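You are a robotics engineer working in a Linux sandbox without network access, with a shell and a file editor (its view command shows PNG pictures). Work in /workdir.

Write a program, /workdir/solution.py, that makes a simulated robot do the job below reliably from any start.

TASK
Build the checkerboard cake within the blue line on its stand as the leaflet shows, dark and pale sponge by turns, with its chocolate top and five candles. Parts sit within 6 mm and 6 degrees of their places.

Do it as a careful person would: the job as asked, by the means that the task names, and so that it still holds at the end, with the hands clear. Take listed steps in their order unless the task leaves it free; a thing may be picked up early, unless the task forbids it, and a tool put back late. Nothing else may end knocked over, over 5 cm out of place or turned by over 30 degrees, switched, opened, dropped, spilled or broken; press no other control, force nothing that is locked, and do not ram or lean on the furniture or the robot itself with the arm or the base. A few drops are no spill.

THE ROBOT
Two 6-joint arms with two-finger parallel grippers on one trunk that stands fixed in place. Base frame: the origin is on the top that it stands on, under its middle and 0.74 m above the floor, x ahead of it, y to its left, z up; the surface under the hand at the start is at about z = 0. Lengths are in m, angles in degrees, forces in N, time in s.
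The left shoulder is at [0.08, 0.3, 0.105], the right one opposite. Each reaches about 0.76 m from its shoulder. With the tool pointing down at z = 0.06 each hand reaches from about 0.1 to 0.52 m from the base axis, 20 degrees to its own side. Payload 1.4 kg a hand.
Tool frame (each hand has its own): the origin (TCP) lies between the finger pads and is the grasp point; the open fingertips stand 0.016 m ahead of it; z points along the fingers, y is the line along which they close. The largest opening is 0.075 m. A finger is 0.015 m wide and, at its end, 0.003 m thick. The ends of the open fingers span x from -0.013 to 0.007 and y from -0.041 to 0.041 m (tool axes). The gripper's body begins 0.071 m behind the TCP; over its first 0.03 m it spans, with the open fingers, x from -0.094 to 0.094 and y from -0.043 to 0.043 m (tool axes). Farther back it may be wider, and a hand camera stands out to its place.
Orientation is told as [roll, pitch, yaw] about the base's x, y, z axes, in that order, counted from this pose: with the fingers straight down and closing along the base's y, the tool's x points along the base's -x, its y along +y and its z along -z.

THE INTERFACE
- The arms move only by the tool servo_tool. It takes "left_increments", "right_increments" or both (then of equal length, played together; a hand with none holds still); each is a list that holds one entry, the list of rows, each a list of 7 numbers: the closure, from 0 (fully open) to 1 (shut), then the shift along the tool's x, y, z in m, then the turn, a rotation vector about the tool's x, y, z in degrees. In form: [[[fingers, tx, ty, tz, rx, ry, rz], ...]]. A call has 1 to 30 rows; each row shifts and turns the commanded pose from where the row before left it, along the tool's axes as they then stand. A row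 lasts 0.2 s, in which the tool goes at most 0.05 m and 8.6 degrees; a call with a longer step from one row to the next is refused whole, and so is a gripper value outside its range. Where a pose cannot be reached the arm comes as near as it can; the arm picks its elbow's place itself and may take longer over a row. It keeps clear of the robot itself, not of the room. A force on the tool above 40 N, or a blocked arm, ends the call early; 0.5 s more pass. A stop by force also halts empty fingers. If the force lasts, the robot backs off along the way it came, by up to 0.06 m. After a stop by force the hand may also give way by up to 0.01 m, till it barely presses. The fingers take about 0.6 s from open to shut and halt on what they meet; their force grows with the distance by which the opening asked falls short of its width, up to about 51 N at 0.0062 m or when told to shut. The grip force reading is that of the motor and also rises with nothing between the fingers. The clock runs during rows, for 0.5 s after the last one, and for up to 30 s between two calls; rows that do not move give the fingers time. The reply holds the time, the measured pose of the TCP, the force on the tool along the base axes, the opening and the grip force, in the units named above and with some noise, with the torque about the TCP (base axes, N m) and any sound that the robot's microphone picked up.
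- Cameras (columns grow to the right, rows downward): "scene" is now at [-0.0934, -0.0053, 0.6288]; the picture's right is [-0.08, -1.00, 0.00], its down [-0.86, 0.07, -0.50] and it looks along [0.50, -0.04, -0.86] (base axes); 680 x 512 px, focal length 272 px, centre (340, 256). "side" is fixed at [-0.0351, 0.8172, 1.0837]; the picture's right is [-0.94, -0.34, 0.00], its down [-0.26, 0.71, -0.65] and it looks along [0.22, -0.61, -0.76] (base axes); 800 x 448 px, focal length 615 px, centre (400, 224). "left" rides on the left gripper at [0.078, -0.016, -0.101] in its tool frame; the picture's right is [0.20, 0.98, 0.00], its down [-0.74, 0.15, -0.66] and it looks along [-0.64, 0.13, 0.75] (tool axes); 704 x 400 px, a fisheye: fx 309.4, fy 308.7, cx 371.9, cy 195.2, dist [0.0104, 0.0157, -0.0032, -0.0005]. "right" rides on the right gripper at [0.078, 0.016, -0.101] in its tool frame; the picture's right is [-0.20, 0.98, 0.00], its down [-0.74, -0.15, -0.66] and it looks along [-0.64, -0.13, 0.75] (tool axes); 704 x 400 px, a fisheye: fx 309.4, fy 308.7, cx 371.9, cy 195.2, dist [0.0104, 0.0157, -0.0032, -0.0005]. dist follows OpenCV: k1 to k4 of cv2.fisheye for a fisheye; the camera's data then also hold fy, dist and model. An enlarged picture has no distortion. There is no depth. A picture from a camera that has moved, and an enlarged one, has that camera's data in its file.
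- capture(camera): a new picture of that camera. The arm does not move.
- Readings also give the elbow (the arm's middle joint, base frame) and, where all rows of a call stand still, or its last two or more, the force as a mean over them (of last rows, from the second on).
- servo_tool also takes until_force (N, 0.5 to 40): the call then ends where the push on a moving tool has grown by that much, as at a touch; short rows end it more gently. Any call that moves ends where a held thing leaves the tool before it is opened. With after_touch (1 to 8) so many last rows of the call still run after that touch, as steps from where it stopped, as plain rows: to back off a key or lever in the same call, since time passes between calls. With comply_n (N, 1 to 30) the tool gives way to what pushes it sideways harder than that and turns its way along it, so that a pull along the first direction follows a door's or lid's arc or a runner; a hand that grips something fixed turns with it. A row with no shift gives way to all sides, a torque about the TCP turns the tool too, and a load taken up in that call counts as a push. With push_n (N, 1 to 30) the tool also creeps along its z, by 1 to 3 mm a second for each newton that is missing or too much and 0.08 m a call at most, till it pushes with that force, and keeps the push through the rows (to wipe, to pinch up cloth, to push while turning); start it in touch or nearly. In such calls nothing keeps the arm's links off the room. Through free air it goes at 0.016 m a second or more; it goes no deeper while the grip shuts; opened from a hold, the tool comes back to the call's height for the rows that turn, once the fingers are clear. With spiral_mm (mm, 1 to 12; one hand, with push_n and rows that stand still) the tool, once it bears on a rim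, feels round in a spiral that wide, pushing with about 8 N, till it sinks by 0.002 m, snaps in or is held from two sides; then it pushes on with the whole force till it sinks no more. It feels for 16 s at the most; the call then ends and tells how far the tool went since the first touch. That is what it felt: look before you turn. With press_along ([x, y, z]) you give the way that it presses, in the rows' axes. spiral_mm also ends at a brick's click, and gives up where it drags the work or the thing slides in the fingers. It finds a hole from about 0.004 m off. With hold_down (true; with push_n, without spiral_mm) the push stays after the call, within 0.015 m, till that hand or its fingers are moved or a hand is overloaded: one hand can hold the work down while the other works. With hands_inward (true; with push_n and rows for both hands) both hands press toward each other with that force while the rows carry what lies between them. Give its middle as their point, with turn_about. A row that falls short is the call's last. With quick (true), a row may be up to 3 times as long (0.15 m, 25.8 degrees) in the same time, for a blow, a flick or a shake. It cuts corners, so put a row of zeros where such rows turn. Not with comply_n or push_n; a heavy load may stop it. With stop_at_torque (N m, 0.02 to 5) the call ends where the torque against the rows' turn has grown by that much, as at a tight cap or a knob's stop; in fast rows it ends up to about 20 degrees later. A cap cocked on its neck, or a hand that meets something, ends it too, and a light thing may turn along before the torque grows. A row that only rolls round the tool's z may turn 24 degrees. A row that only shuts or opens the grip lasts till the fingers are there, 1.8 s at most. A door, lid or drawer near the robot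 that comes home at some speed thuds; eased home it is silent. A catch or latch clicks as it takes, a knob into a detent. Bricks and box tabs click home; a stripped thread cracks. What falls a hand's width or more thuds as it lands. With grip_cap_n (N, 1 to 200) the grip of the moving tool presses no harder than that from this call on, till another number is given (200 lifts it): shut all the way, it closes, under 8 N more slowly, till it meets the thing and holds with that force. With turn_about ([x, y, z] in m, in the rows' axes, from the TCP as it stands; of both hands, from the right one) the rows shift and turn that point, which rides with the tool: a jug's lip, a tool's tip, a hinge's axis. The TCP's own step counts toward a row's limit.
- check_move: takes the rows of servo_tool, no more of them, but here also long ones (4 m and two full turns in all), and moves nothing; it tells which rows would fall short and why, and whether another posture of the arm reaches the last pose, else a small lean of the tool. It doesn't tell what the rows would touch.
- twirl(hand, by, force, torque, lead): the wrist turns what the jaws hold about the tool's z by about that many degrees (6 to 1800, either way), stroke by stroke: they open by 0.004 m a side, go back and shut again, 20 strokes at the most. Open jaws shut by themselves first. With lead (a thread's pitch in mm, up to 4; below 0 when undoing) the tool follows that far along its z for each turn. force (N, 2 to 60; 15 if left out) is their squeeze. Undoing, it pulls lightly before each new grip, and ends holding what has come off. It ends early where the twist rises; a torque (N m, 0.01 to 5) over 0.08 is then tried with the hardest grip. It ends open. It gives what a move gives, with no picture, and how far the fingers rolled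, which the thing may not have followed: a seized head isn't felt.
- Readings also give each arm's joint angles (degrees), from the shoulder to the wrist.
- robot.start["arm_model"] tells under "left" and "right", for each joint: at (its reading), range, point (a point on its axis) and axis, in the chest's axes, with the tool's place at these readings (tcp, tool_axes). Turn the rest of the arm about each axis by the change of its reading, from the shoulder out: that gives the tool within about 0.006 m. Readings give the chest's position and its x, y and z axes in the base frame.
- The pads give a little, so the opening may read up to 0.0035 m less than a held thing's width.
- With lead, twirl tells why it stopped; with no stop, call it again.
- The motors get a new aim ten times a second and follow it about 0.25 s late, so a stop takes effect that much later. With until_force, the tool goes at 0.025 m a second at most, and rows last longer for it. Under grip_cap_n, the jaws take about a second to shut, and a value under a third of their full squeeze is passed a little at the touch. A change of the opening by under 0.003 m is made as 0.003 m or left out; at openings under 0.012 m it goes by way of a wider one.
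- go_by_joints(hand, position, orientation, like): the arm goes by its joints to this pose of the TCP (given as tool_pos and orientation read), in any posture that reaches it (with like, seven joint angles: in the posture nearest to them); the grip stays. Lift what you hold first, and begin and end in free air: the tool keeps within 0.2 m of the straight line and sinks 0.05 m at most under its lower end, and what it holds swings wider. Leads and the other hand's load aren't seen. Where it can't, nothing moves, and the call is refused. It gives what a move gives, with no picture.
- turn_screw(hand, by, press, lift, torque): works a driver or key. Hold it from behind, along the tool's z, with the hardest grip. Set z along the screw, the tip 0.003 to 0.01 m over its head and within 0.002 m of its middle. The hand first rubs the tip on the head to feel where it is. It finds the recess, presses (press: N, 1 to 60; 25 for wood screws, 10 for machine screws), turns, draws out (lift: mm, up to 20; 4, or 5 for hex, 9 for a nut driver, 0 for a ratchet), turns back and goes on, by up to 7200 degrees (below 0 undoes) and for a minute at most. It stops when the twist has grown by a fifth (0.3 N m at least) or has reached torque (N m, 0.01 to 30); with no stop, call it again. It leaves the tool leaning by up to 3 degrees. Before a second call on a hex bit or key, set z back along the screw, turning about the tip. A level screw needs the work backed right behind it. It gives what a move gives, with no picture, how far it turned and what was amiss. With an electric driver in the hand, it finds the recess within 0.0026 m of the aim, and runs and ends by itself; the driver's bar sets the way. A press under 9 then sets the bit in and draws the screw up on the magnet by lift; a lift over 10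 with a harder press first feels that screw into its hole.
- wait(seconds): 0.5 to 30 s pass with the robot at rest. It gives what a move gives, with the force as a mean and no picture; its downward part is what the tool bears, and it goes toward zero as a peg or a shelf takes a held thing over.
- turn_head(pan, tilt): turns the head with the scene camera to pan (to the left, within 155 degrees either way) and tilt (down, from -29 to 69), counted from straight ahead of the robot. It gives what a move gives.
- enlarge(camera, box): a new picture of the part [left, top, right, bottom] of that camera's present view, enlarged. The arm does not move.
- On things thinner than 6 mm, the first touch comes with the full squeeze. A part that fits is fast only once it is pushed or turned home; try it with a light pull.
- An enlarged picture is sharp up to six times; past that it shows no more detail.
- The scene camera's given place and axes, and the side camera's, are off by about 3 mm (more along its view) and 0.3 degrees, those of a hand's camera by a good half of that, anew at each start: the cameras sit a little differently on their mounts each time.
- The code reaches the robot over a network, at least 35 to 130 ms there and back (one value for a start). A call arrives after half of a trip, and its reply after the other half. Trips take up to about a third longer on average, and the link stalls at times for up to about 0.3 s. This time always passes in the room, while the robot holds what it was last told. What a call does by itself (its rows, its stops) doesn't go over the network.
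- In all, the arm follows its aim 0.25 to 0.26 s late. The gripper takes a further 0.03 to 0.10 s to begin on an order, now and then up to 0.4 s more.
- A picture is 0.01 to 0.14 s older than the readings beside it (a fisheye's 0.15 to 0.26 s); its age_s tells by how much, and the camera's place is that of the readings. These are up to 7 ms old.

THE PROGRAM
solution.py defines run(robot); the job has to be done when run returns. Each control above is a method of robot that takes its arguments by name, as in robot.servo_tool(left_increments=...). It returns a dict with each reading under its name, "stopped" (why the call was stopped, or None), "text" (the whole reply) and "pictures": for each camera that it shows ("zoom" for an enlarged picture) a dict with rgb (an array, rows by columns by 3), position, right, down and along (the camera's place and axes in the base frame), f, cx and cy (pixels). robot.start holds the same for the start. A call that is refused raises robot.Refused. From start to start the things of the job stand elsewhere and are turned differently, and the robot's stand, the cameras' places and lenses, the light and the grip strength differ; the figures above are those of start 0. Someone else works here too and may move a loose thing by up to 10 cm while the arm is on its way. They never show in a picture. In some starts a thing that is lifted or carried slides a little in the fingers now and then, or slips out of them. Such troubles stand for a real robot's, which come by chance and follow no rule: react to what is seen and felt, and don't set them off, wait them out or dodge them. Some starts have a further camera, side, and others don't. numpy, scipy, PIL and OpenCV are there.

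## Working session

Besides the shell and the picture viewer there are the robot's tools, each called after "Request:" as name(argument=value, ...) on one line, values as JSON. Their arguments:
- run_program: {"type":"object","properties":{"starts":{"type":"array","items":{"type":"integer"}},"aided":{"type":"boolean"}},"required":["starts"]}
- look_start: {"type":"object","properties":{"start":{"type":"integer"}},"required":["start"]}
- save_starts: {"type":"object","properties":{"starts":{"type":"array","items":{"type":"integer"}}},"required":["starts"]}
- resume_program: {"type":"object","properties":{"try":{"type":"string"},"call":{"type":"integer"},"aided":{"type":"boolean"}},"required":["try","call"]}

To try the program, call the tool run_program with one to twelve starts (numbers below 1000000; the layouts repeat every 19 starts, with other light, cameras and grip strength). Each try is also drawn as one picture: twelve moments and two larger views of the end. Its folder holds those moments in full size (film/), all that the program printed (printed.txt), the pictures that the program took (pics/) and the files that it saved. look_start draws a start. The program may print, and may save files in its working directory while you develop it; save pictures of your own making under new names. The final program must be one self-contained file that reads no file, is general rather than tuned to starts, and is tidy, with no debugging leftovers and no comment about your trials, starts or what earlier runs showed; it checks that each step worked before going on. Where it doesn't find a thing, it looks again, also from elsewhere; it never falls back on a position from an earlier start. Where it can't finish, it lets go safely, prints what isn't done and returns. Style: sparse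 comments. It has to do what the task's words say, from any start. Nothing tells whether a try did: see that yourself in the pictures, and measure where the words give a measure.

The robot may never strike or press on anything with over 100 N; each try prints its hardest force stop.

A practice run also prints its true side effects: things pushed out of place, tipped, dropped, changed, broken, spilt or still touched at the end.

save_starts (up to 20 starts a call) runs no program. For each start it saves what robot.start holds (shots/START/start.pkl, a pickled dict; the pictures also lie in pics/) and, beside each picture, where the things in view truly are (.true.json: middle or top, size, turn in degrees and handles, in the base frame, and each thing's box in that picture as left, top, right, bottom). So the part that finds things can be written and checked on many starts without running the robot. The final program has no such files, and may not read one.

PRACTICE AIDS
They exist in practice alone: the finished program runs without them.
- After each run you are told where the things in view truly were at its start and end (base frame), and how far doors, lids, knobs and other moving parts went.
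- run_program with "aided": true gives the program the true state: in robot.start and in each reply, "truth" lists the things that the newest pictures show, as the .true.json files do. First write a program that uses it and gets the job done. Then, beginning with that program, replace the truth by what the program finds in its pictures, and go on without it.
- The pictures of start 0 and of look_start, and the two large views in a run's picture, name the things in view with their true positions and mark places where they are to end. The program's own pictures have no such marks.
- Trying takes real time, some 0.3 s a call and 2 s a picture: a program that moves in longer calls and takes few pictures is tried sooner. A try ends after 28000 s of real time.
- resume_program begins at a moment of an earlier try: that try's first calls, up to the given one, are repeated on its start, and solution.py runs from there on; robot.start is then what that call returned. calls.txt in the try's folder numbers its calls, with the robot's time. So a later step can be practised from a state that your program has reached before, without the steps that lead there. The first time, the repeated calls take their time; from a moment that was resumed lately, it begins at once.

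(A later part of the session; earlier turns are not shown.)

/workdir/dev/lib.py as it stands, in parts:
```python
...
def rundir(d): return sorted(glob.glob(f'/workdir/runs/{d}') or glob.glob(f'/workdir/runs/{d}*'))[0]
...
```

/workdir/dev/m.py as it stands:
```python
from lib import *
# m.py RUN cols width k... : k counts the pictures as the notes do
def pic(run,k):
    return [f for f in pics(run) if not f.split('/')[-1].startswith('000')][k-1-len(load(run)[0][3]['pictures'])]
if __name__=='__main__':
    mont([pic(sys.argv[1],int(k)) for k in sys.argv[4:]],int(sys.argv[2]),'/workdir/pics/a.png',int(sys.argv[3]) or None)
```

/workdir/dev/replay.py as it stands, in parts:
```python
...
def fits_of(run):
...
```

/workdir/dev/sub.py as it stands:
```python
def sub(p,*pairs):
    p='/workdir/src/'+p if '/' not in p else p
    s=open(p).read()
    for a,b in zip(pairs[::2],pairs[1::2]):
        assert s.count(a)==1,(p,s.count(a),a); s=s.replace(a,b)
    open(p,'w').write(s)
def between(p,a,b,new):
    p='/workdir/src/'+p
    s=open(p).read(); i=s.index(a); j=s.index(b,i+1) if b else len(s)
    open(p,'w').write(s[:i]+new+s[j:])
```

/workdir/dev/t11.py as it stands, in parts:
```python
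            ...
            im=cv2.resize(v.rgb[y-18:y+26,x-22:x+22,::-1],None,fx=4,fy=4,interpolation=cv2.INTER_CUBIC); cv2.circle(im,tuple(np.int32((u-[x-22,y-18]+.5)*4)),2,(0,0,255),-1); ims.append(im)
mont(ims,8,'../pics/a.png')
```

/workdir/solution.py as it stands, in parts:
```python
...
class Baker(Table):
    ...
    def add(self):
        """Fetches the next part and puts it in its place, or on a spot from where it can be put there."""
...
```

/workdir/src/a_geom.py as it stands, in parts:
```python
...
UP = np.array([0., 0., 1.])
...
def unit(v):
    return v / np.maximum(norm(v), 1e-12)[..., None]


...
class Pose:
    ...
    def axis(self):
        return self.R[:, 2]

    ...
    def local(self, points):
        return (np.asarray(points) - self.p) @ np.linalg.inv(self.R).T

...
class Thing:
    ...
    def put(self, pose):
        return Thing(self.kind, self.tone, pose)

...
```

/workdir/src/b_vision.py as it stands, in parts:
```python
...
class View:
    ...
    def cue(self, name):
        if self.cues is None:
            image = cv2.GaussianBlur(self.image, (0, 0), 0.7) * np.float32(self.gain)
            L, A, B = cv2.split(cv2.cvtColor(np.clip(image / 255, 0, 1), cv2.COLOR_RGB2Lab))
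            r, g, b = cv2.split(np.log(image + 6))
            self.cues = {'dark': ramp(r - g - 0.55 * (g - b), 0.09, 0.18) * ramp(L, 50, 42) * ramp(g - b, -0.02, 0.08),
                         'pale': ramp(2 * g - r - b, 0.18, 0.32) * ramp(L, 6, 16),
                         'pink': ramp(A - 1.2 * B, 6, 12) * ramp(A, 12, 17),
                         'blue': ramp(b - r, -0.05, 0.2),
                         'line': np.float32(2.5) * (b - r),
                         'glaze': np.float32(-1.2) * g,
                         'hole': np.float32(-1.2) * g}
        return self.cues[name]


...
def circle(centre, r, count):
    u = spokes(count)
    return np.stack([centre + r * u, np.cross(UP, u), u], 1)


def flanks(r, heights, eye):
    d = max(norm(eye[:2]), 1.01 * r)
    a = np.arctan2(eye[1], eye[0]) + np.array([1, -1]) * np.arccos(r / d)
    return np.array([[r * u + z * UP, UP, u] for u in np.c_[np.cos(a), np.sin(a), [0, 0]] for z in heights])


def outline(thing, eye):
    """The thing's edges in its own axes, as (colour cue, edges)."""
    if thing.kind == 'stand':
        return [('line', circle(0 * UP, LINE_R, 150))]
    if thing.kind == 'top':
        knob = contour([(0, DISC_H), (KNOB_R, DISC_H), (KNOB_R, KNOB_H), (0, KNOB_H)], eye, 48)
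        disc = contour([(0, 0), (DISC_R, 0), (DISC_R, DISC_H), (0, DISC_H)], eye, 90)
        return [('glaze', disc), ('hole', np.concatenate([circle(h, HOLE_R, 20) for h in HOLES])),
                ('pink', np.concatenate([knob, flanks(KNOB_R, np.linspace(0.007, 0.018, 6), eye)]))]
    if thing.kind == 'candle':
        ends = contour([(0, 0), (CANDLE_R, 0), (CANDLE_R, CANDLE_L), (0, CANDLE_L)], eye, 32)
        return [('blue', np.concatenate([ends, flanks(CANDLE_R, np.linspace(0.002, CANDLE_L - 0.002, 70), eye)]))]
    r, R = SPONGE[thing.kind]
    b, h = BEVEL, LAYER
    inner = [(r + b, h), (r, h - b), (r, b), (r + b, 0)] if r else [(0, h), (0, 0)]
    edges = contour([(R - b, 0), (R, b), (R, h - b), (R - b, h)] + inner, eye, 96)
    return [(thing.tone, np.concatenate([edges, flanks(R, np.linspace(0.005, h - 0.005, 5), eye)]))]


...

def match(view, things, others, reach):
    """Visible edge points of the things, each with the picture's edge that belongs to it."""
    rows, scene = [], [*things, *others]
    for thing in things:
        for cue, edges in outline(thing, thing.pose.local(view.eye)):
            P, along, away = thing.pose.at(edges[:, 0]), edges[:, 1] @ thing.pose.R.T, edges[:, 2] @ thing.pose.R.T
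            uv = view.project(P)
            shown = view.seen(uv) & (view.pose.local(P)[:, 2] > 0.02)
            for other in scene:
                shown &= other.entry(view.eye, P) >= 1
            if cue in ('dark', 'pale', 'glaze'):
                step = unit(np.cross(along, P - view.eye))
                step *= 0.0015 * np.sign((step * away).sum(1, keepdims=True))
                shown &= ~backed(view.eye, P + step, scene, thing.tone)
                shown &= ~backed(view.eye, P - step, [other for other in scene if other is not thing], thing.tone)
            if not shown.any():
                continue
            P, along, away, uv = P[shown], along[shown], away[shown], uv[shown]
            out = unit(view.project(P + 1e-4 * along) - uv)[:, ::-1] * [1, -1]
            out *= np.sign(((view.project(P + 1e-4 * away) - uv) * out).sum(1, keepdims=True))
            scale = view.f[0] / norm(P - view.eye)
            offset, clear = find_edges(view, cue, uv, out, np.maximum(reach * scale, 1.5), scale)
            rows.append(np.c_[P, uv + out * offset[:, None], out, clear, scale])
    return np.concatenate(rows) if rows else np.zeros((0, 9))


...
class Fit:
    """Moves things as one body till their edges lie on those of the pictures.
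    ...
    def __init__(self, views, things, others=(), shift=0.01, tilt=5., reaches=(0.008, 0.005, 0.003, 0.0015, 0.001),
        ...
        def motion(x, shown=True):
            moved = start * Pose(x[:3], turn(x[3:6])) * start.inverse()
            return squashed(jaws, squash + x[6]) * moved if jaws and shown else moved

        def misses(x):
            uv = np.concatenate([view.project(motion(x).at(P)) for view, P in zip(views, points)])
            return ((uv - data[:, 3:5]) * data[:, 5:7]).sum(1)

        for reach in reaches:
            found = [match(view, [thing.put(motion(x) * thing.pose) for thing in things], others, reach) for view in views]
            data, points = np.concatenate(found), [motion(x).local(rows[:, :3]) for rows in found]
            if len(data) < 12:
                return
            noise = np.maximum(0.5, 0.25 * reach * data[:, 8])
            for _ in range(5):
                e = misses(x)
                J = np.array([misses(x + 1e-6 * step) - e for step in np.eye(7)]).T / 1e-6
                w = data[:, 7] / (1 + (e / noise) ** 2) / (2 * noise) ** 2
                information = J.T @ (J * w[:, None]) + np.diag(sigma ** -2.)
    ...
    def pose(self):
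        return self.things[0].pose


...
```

```bash
cd /workdir; sed -E 's/ +/ /g' runs/017_start15/notes.txt | grep -E '^c(8[0-9]|9[0-9]|10[0-5]) ' | cut -c1-170
```

```text
c80 p35 locate dark round 1.0 106.0 [-0.5 -0.5 -0. ] [0.4 0.2] [0.2 0.2 0.3] | true [ 481. -452. 27.] t0 miss [-1.7 -3.2 0.5]
c81 p35 off [0.8 0.1 0.6] [ 0.1 -0.2 0.1 -0.3 -0.1 -0.1] [-0.1 0.4 -0.4 0.1 0.1 0.1]
c82 p36 locate dark round 0.91 96.0 [ 0.7 0.9 -0.1] [0.3 0.3] [0.3 0.2 0.2] | true [ 481. -452. 27.] t0 miss [-1. -2.3 0.4]
c84 p36 gripped 37.5 5.9
c86 p37 held 1.0 78.0 [-0.5 -1.1 -0.1] [ 1. -0.7] [0.8 0.5 0.8] 37.5 0.81 | true [ 481. -453. 55.] t0 miss [-0.9 -2.6 1.3]
c86 p37 skew [ 0. -0.2 0. ] slid [-0.5 -0.7 0.5]
c88 p38 held 1.0 77.0 [ 0.2 0.3 -0.1] [ 0.8 -0.5] [0.8 0.6 0.7] 37.5 0.81 | true [ 416. -270. 117.] t1 miss [-0.6 -1.6 0.9]
c88 p38 cake 0.74 87.9 [-0. -0.1 0.1] [ 0.7 -0. ] [0.1 0.1 0.2] | true [ 417. -270. 34.] t0 miss [-0. -1.6 0.6]
c88 p38 last 0.57 62.42 [-1.3 -0.3 0. ] rel [-1.6 1.1 0. ] 59.81 [0.1 0.1 0. ] | true [ 417. -269. 67.] t0 miss [-1.2 -1.5 0.6]
c88 p38 error [-3. -1. 16.3] 0.5
c89 p38 off [-1.5 -0.7 0.5] [-0.1 -0.3 0.3 0.1 0.1 0. ] [-0.1 0.4 -0.3 -0. 0.1 0. ]
c90 p38 off [-0.7 -0. -1.2] [ 0.1 -0. 0.3 -0.1 -0.1 0.1] [-0.2 0.2 -0.1 0. 0.1 0. ]
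c91 p38 off [ 0.2 0.2 -0.9] [ 0. 0.1 0.1 -0.1 -0. 0.1] [-0.2 0.2 -0. -0. 0.1 0.1]
c92 p39 held 0.98 46.0 [-0.1 -0.1 0. ] [1.1 0. ] [0.9 0.7 0.9] 37.5 0.82 | true [ 418. -268. 100.] t1 miss [ 0.1 -2.3 0.9]
c92 p39 cake 0.72 88.0 [ 0.2 -0.5 0. ] [0.3 0.1] [0.1 0.1 0.2] | true [ 417. -270. 34.] t0 miss [ 0.3 -2.1 0.6]
c92 p39 last 0.58 55.36 [ 0.7 0. -0. ] rel [-0.9 1.2 0. ] 59.81 [0.1 0.2 0. ] | true [ 417. -269. 67.] t0 miss [-0.4 -1.9 0.6]
c92 p39 error [-0.9 0.5 -0.6] 0.87
c93 p39 off [-0.4 -0.3 0.5] [ 0. -0. -0.1 0.2 -0.1 0.1] [-0.1 0.2 0. -0.1 0. 0.1]
c94 p40 held 0.97 57.0 [ 0.1 0.1 -0.1] [0.4 0. ] [0.9 0.7 0.8] 37.5 0.82 | true [ 418. -269. 101.] t2 miss [-0.2 -1.6 1.2]
c94 p40 cake 0.8 97.0 [-0.1 0.6 -0.2] [-0.3 0.3] [0.1 0.1 0.2] | true [ 417. -270. 34.] t0 miss [ 0.4 -1.6 0.4]
c94 p40 last 0.61 60.69 [ 0.5 -0.2 0. ] rel [-0.4 0.9 0. ] 59.81 [0.1 0.1 0. ] | true [ 417. -269. 67.] t0 miss [-0.2 -1.5 0.4]
c94 p40 error [-1. -0.2 0.8] 0.81
c95 p40 off [-1.5 -0.9 1.3] [-0.1 -0.3 0.1 0.3 -0.1 0.2] [-0.1 0.2 -0. -0. 0. 0.2]
c96 p41 slid? 0.52 20.12 [(np.float64(0.61), 31), (np.float64(0.63), 32), (np.float64(0.52), 20), (np.float64(0.53), 30), (np.float64(0.57), 28)]
c96 p41 held 0.63 32.54 [-0.1 -0.1 -0.5] [8.3 0.7] [2.2 1.5 1.2] 37.5 0.82 | true [ 417. -269. 83.] t6 miss [ 1.6 -2.6 1.7]
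c96 p41 cake 0.79 105.29 [ 0.4 -0.9 0.1] [-0.1 0.2] [0.1 0.1 0.1] | true [ 417. -270. 34.] t0 miss [ 0.7 -2.5 0.5]
c96 p41 last 0.52 48.87 [ 0.5 -0. 0. ] rel [0. 0.9 0. ] 59.81 [0.2 0.1 0. ] | true [ 417. -269. 67.] t0 miss [ 0.7 -2.4 0.5]
c96 p41 down [-3. -0.4 1.3] 8.37
c98 p42 slid? 0.96 69.0 [(np.float64(0.95), 62), (np.float64(0.93), 42), (np.float64(0.96), 65), (np.float64(0.74), 34), (np.float64(0.97), 65)]
c98 p42 held 0.96 69.0 [ 2. 0.8 -3.2] [2.4 1.5] [1. 0.7 0.7] 37.5 0.78 | true [ 419. -269. 104.] t7 miss [-2.6 -1.4 3.6]
c98 p42 cake 0.78 91.77 [-0.5 -0. -0.2] [-0.3 0.3] [0.1 0.1 0.2] | true [ 417. -270. 34.] t0 miss [ 0.3 -2.5 0.4]
c98 p42 last 0.67 68.55 [-0.1 0. 0. ] rel [-0. 1. 0.] 59.81 [0.1 0.1 0. ] | true [ 417. -269. 67.] t0 miss [ 0.1 -2.4 0.4]
c98 p42 error [-3.1 0.5 6.3] 3.0
c99 p42 off [-0.2 -0.2 -0.3] [-0.1 0. 0.1 -0. 0.2 0.1] [-0.1 0.2 -0. -0. 0. 0.2]
c100 p43 held 0.96 67.0 [-0.2 -0.1 0.2] [-1. 0.3] [0.9 0.7 0.8] 37.5 0.78 | true [ 421. -269. 97.] t9 miss [-2.5 -2.2 4.2]
c100 p43 cake 0.79 92.52 [ 0.4 -0.2 0. ] [-0.2 0.2] [0.1 0.1 0.2] | true [ 417. -270. 34.] t0 miss [ 0.7 -2.7 0.4]
c100 p43 last 0.52 49.97 [-0.1 -0.4 0. ] rel [-0.1 0.6 0. ] 59.81 [0.1 0.1 0. ] | true [ 417. -269. 67.] t0 miss [ 0.4 -3. 0.4]
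c100 p43 error [-0.6 0.6 -0.2] 0.75
c101 p43 off [-2.3 -0. 3.3] [-0.1 -0.2 -0.6 1.2 0.2 0. ] [-0.2 0.2 0. -0. 0.1 0.2]
c102 p44 slid? 0.62 25.4 [(np.float64(0.64), 28), (np.float64(0.52), 23), (np.float64(0.6), 24), (np.float64(0.56), 24), (np.float64(0.39), 15)]
c102 p44 held 0.64 28.12 [-2.8 0. 2.7] [ 5.3 -0.1] [2.2 1.5 2.9] 37.5 0.78 | true [ 420. -270. 84.] t23 miss [ 1.1 -1.3 0.8]
c102 p44 cake 0.81 107.49 [ 0.4 0.7 -0.1] [-0. 0.3] [0.1 0.1 0.1] | true [ 417. -270. 34.] t0 miss [ 1.1 -2. 0.3]
c102 p44 last 0.63 53.84 [ 1.4 -0.4 0. ] rel [1.3 0.1 0. ] 59.81 [0.1 0.2 0. ] | true [ 417. -269. 67.] t1 miss [ 2.3 -2.7 0.3]
c102 p44 down [-1.4 0.4 1.6] 5.35
c105 p45 cake 0.69 84.72 [ 0.2 -0.5 0.2] [ 0.8 -0.3] [0.2 0.1 0.2] | true [ 417. -270. 34.] t0 miss [ 1. -2.3 0.5]
c105 p45 seat 0.47 32.0 [-0.2 0.2 14.2] [-4.2 0.8] [0.2 0.2 0.3] | true [ 417. -269. 82.] t29 miss [ 1.8 -3.1 -0.3]
c105 p45 PLAN pale large ring right 0.02 lean 12.0 None
```

```bash
cd /workdir/dev; cat > t14.py <<'E'
from m import *
ims=[]
for run,ks in (('017_start15',(37,40,41,42,43,44,45,70,71,83,84,85)),):
    for k in ks:
        im=cv2.imread(pic(run,k))[40:240,270:470]
        im=np.uint8(255*(im/255.)**0.6)
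        im=cv2.resize(im,None,fx=1.75,fy=1.75,interpolation=cv2.INTER_CUBIC); cv2.putText(im,str(k),(4,16),0,.6,(255,0,0),2); ims.append(im)
cv2.imwrite('../pics/a.png',np.vstack([np.hstack(ims[i:i+4]) for i in range(0,12,4)]))
E
python3 t14.py
```

```text
(no output)
```

View /workdir/pics/a.png

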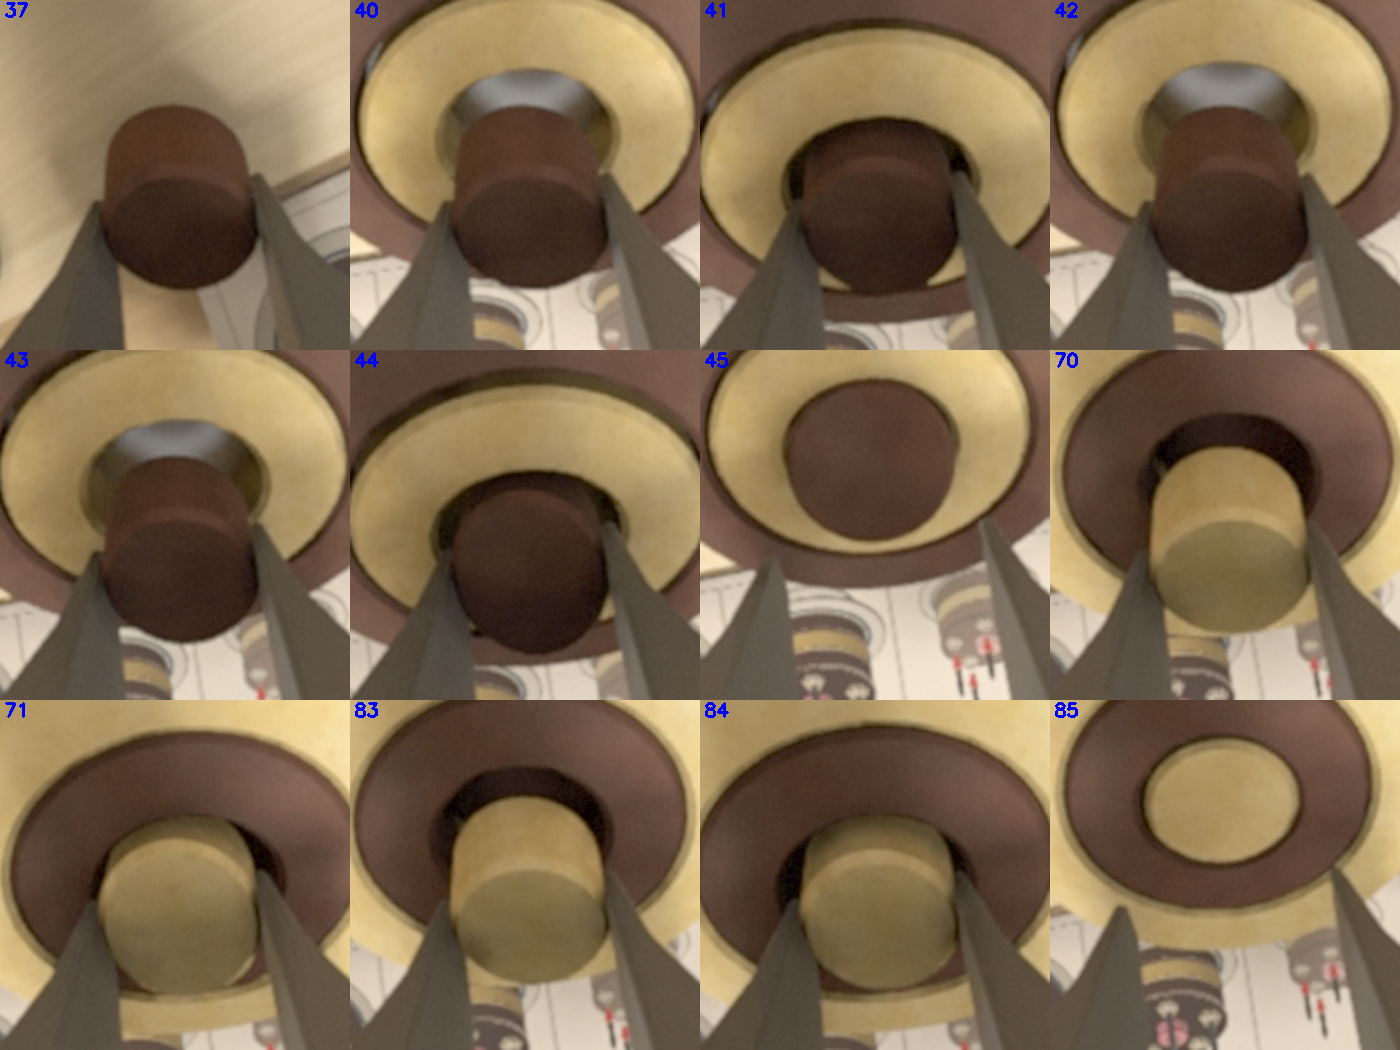

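```bash
cd /workdir/dev; cat > e1.py <<'E'
from sub import *
sub('b_vision.py',
'''def outline(thing, eye):
    """The thing's edges in its own axes, as (colour cue, edges)."""
''','''def outline(thing, eye, pinched):
    """The thing's edges in its own axes, as (colour cue, edges). The hand shades the top of a pinched round."""
''',
'''    return [(thing.tone, np.concatenate([edges, flanks(R, np.linspace(0.005, h - 0.005, 5), eye)]))]
''','''    edges = [(thing.tone, np.concatenate([edges, flanks(R, np.linspace(0.005, h - 0.005, 5), eye)]))]
    if pinched and not r:
        crease = circle(h * UP, R - b, 72)
        edges.append(('shade', crease[crease[:, 2, :2] @ unit(eye[:2]) > 0.55]))
    return edges
''',
'''                         'glaze': np.float32(-1.2) * g,
                         'hole': np.float32(-1.2) * g}''','''                         'glaze': np.float32(-1.2) * g,
                         'shade': np.float32(-1.6) * g}''',
"('hole', np.concatenate","('shade', np.concatenate",
'def match(view, things, others, reach):','def match(view, things, others, reach, pinched=False):',
'outline(thing, thing.pose.local(view.eye)):','outline(thing, thing.pose.local(view.eye), pinched):',
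'''            found = [match(view, [thing.put(motion(x) * thing.pose) for thing in things], others, reach) for view in views]
''','''            moved = [thing.put(motion(x) * thing.pose) for thing in things]
            found = [match(view, moved, others, reach, bool(jaws)) for view in views]
''')
E
python3 e1.py
cat > t15.py <<'E'
from replay import *
import re
for run in sys.argv[1:]:
    tr={}
    for l in open(rundir(run)+'/notes.txt'):
        m=re.match(r'c\d+ p(\d+) +held ([\d.]+) ([\d.]+) \[.*?\] (\[.*?\]).* t(\d+) miss',l)
        if m: tr[int(m[1])]=(m[2],m[3],m[4],m[5])
    seen=set()
    for n,views,kw in fits_of(run):
        if kw['jaws'] and kw['things'][0].kind=='round' and n not in seen:
            seen.add(n); V=views(); kw['tilt']=5.
            f=Fit(V,**kw); print(run,n,f.things[0],'q%.2f n%d'%(f.quality,f.count),'tilt',np.degrees(f.pose.axis[:2]),'sq%.3f'%f.squash,'spread',f.spread[:3]*1e3,np.degrees(f.spread[3:5]),'was',tr.get(n))
E
python3 t15.py 017_start15 017_start10 016_start10 016_start5 016_start0
```

```text
017_start15 37 dark round q0.98 n99 tilt [ 0.73 -0.  ] sq0.814 spread [0.39 0.29 0.39] [0.48 0.41] was ('1.0', '78.0', '[ 1.  -0.7]', '0')
017_start15 38 dark round q0.94 n94 tilt [0.22 0.55] sq0.813 spread [0.41 0.31 0.4 ] [0.5 0.5] was ('1.0', '77.0', '[ 0.8 -0.5]', '1')
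017_start15 39 dark round q0.94 n66 tilt [0.18 1.27] sq0.824 spread [0.44 0.37 0.56] [0.56 0.5 ] was ('0.98', '46.0', '[1.1 0. ]', '1')
017_start15 40 dark round q0.96 n77 tilt [-0.68  1.3 ] sq0.823 spread [0.42 0.33 0.42] [0.54 0.48] was ('0.97', '57.0', '[0.4 0. ]', '2')
017_start15 41 dark round q0.47 n24 tilt [-4.08  1.89] sq0.813 spread [1.06 0.78 1.02] [1.05 1.07] was ('0.63', '32.54', '[8.3 0.7]', '6')
017_start15 42 dark round q0.86 n78 tilt [-5.75  1.01] sq0.820 spread [0.51 0.35 0.34] [0.72 0.76] was ('0.96', '69.0', '[2.4 1.5]', '7')
017_start15 43 dark round q0.87 n77 tilt [-7.89  0.45] sq0.809 spread [0.49 0.37 0.41] [0.68 0.67] was ('0.96', '67.0', '[-1.   0.3]', '9')
017_start15 44 dark round q0.40 n25 tilt [4.29 0.81] sq0.769 spread [1.02 0.82 1.64] [2.14 2.26] was ('0.64', '28.12', '[ 5.3 -0.1]', '23')
017_start15 67 pale round q0.95 n96 tilt [1.68 0.63] sq0.848 spread [0.4  0.29 0.4 ] [0.49 0.45] was ('0.97', '77.0', '[1.5 1.3]', '1')
017_start15 68 pale round q0.98 n92 tilt [1.6  0.02] sq0.850 spread [0.42 0.31 0.42] [0.49 0.41] was ('0.97', '68.97', '[0.3 1.1]', '1')
017_start15 69 pale round q1.00 n60 tilt [ 1.25 -1.26] sq0.854 spread [0.79 0.53 1.63] [0.71 0.81] was ('1.0', '38.0', '[-0.5 -0.2]', '2')
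017_start15 70 pale round q1.00 n60 tilt [ 1.61 -0.63] sq0.854 spread [0.78 0.54 1.63] [0.7  0.81] was ('1.0', '39.0', '[-0.4  0.1]', '1')
017_start15 71 pale round q0.43 n21 tilt [-7.24  0.81] sq0.850 spread [1.3  0.76 1.14] [0.94 1.28] was ('0.7', '35.91', '[11.6  5. ]', '14')
017_start15 72 pale round q0.74 n65 tilt [-4.31  4.7 ] sq0.819 spread [0.93 0.45 0.47] [1.07 2.16] was ('0.97', '61.0', '[-18.4   2.1]', '15')
017_start15 73 pale round q0.71 n69 tilt [-0.19 -2.21] sq0.857 spread [0.51 0.5  0.64] [2.8  2.19] was ('0.91', '68.0', '[-0.2 -0.3]', '6')
017_start15 80 pale round q0.96 n96 tilt [1.49 0.23] sq0.828 spread [0.39 0.29 0.4 ] [0.48 0.47] was ('1.0', '78.0', '[1.3 0.1]', '1')
017_start15 81 pale round q0.95 n88 tilt [1.03 0.36] sq0.832 spread [0.41 0.3  0.41] [0.47 0.4 ] was ('0.95', '66.81', '[0.2 0.7]', '0')
017_start15 82 pale round q0.98 n58 tilt [ 1.   -0.32] sq0.837 spread [0.77 0.57 1.63] [0.72 0.81] was ('1.0', '38.0', '[-0.1  0.1]', '1')
017_start15 83 pale round q0.96 n59 tilt [0.92 0.05] sq0.837 spread [0.77 0.57 1.63] [0.71 0.81] was ('1.0', '39.0', '[-0.1  0.4]', '0')
017_start15 84 pale round q0.70 n35 tilt [-3.99  0.15] sq0.826 spread [1.26 0.77 1.1 ] [0.74 0.92] was ('0.88', '27.13', '[ 0.7 -0.4]', '5')
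017_start10 41 dark round q0.94 n91 tilt [1.11 1.68] sq0.835 spread [0.48 0.18 0.41] [0.72 0.38] was ('0.98', '74.7', '[0.5 2.1]', '0')
017_start10 42 dark round q0.92 n88 tilt [1.   0.26] sq0.834 spread [0.52 0.19 0.43] [0.75 0.44] was ('0.99', '75.0', '[-0.2  1.4]', '1')
017_start10 43 dark round q0.82 n52 tilt [ 2.68 -0.88] sq0.840 spread [0.99 0.25 1.64] [1.15 1.13] was ('1.0', '43.0', '[ 0.9 -0. ]', '3')
017_start10 44 dark round q0.73 n47 tilt [4.46 0.53] sq0.846 spread [1.46 0.27 1.1 ] [1.04 0.66] was ('0.83', '33.87', '[1.5 0.5]', '4')
```

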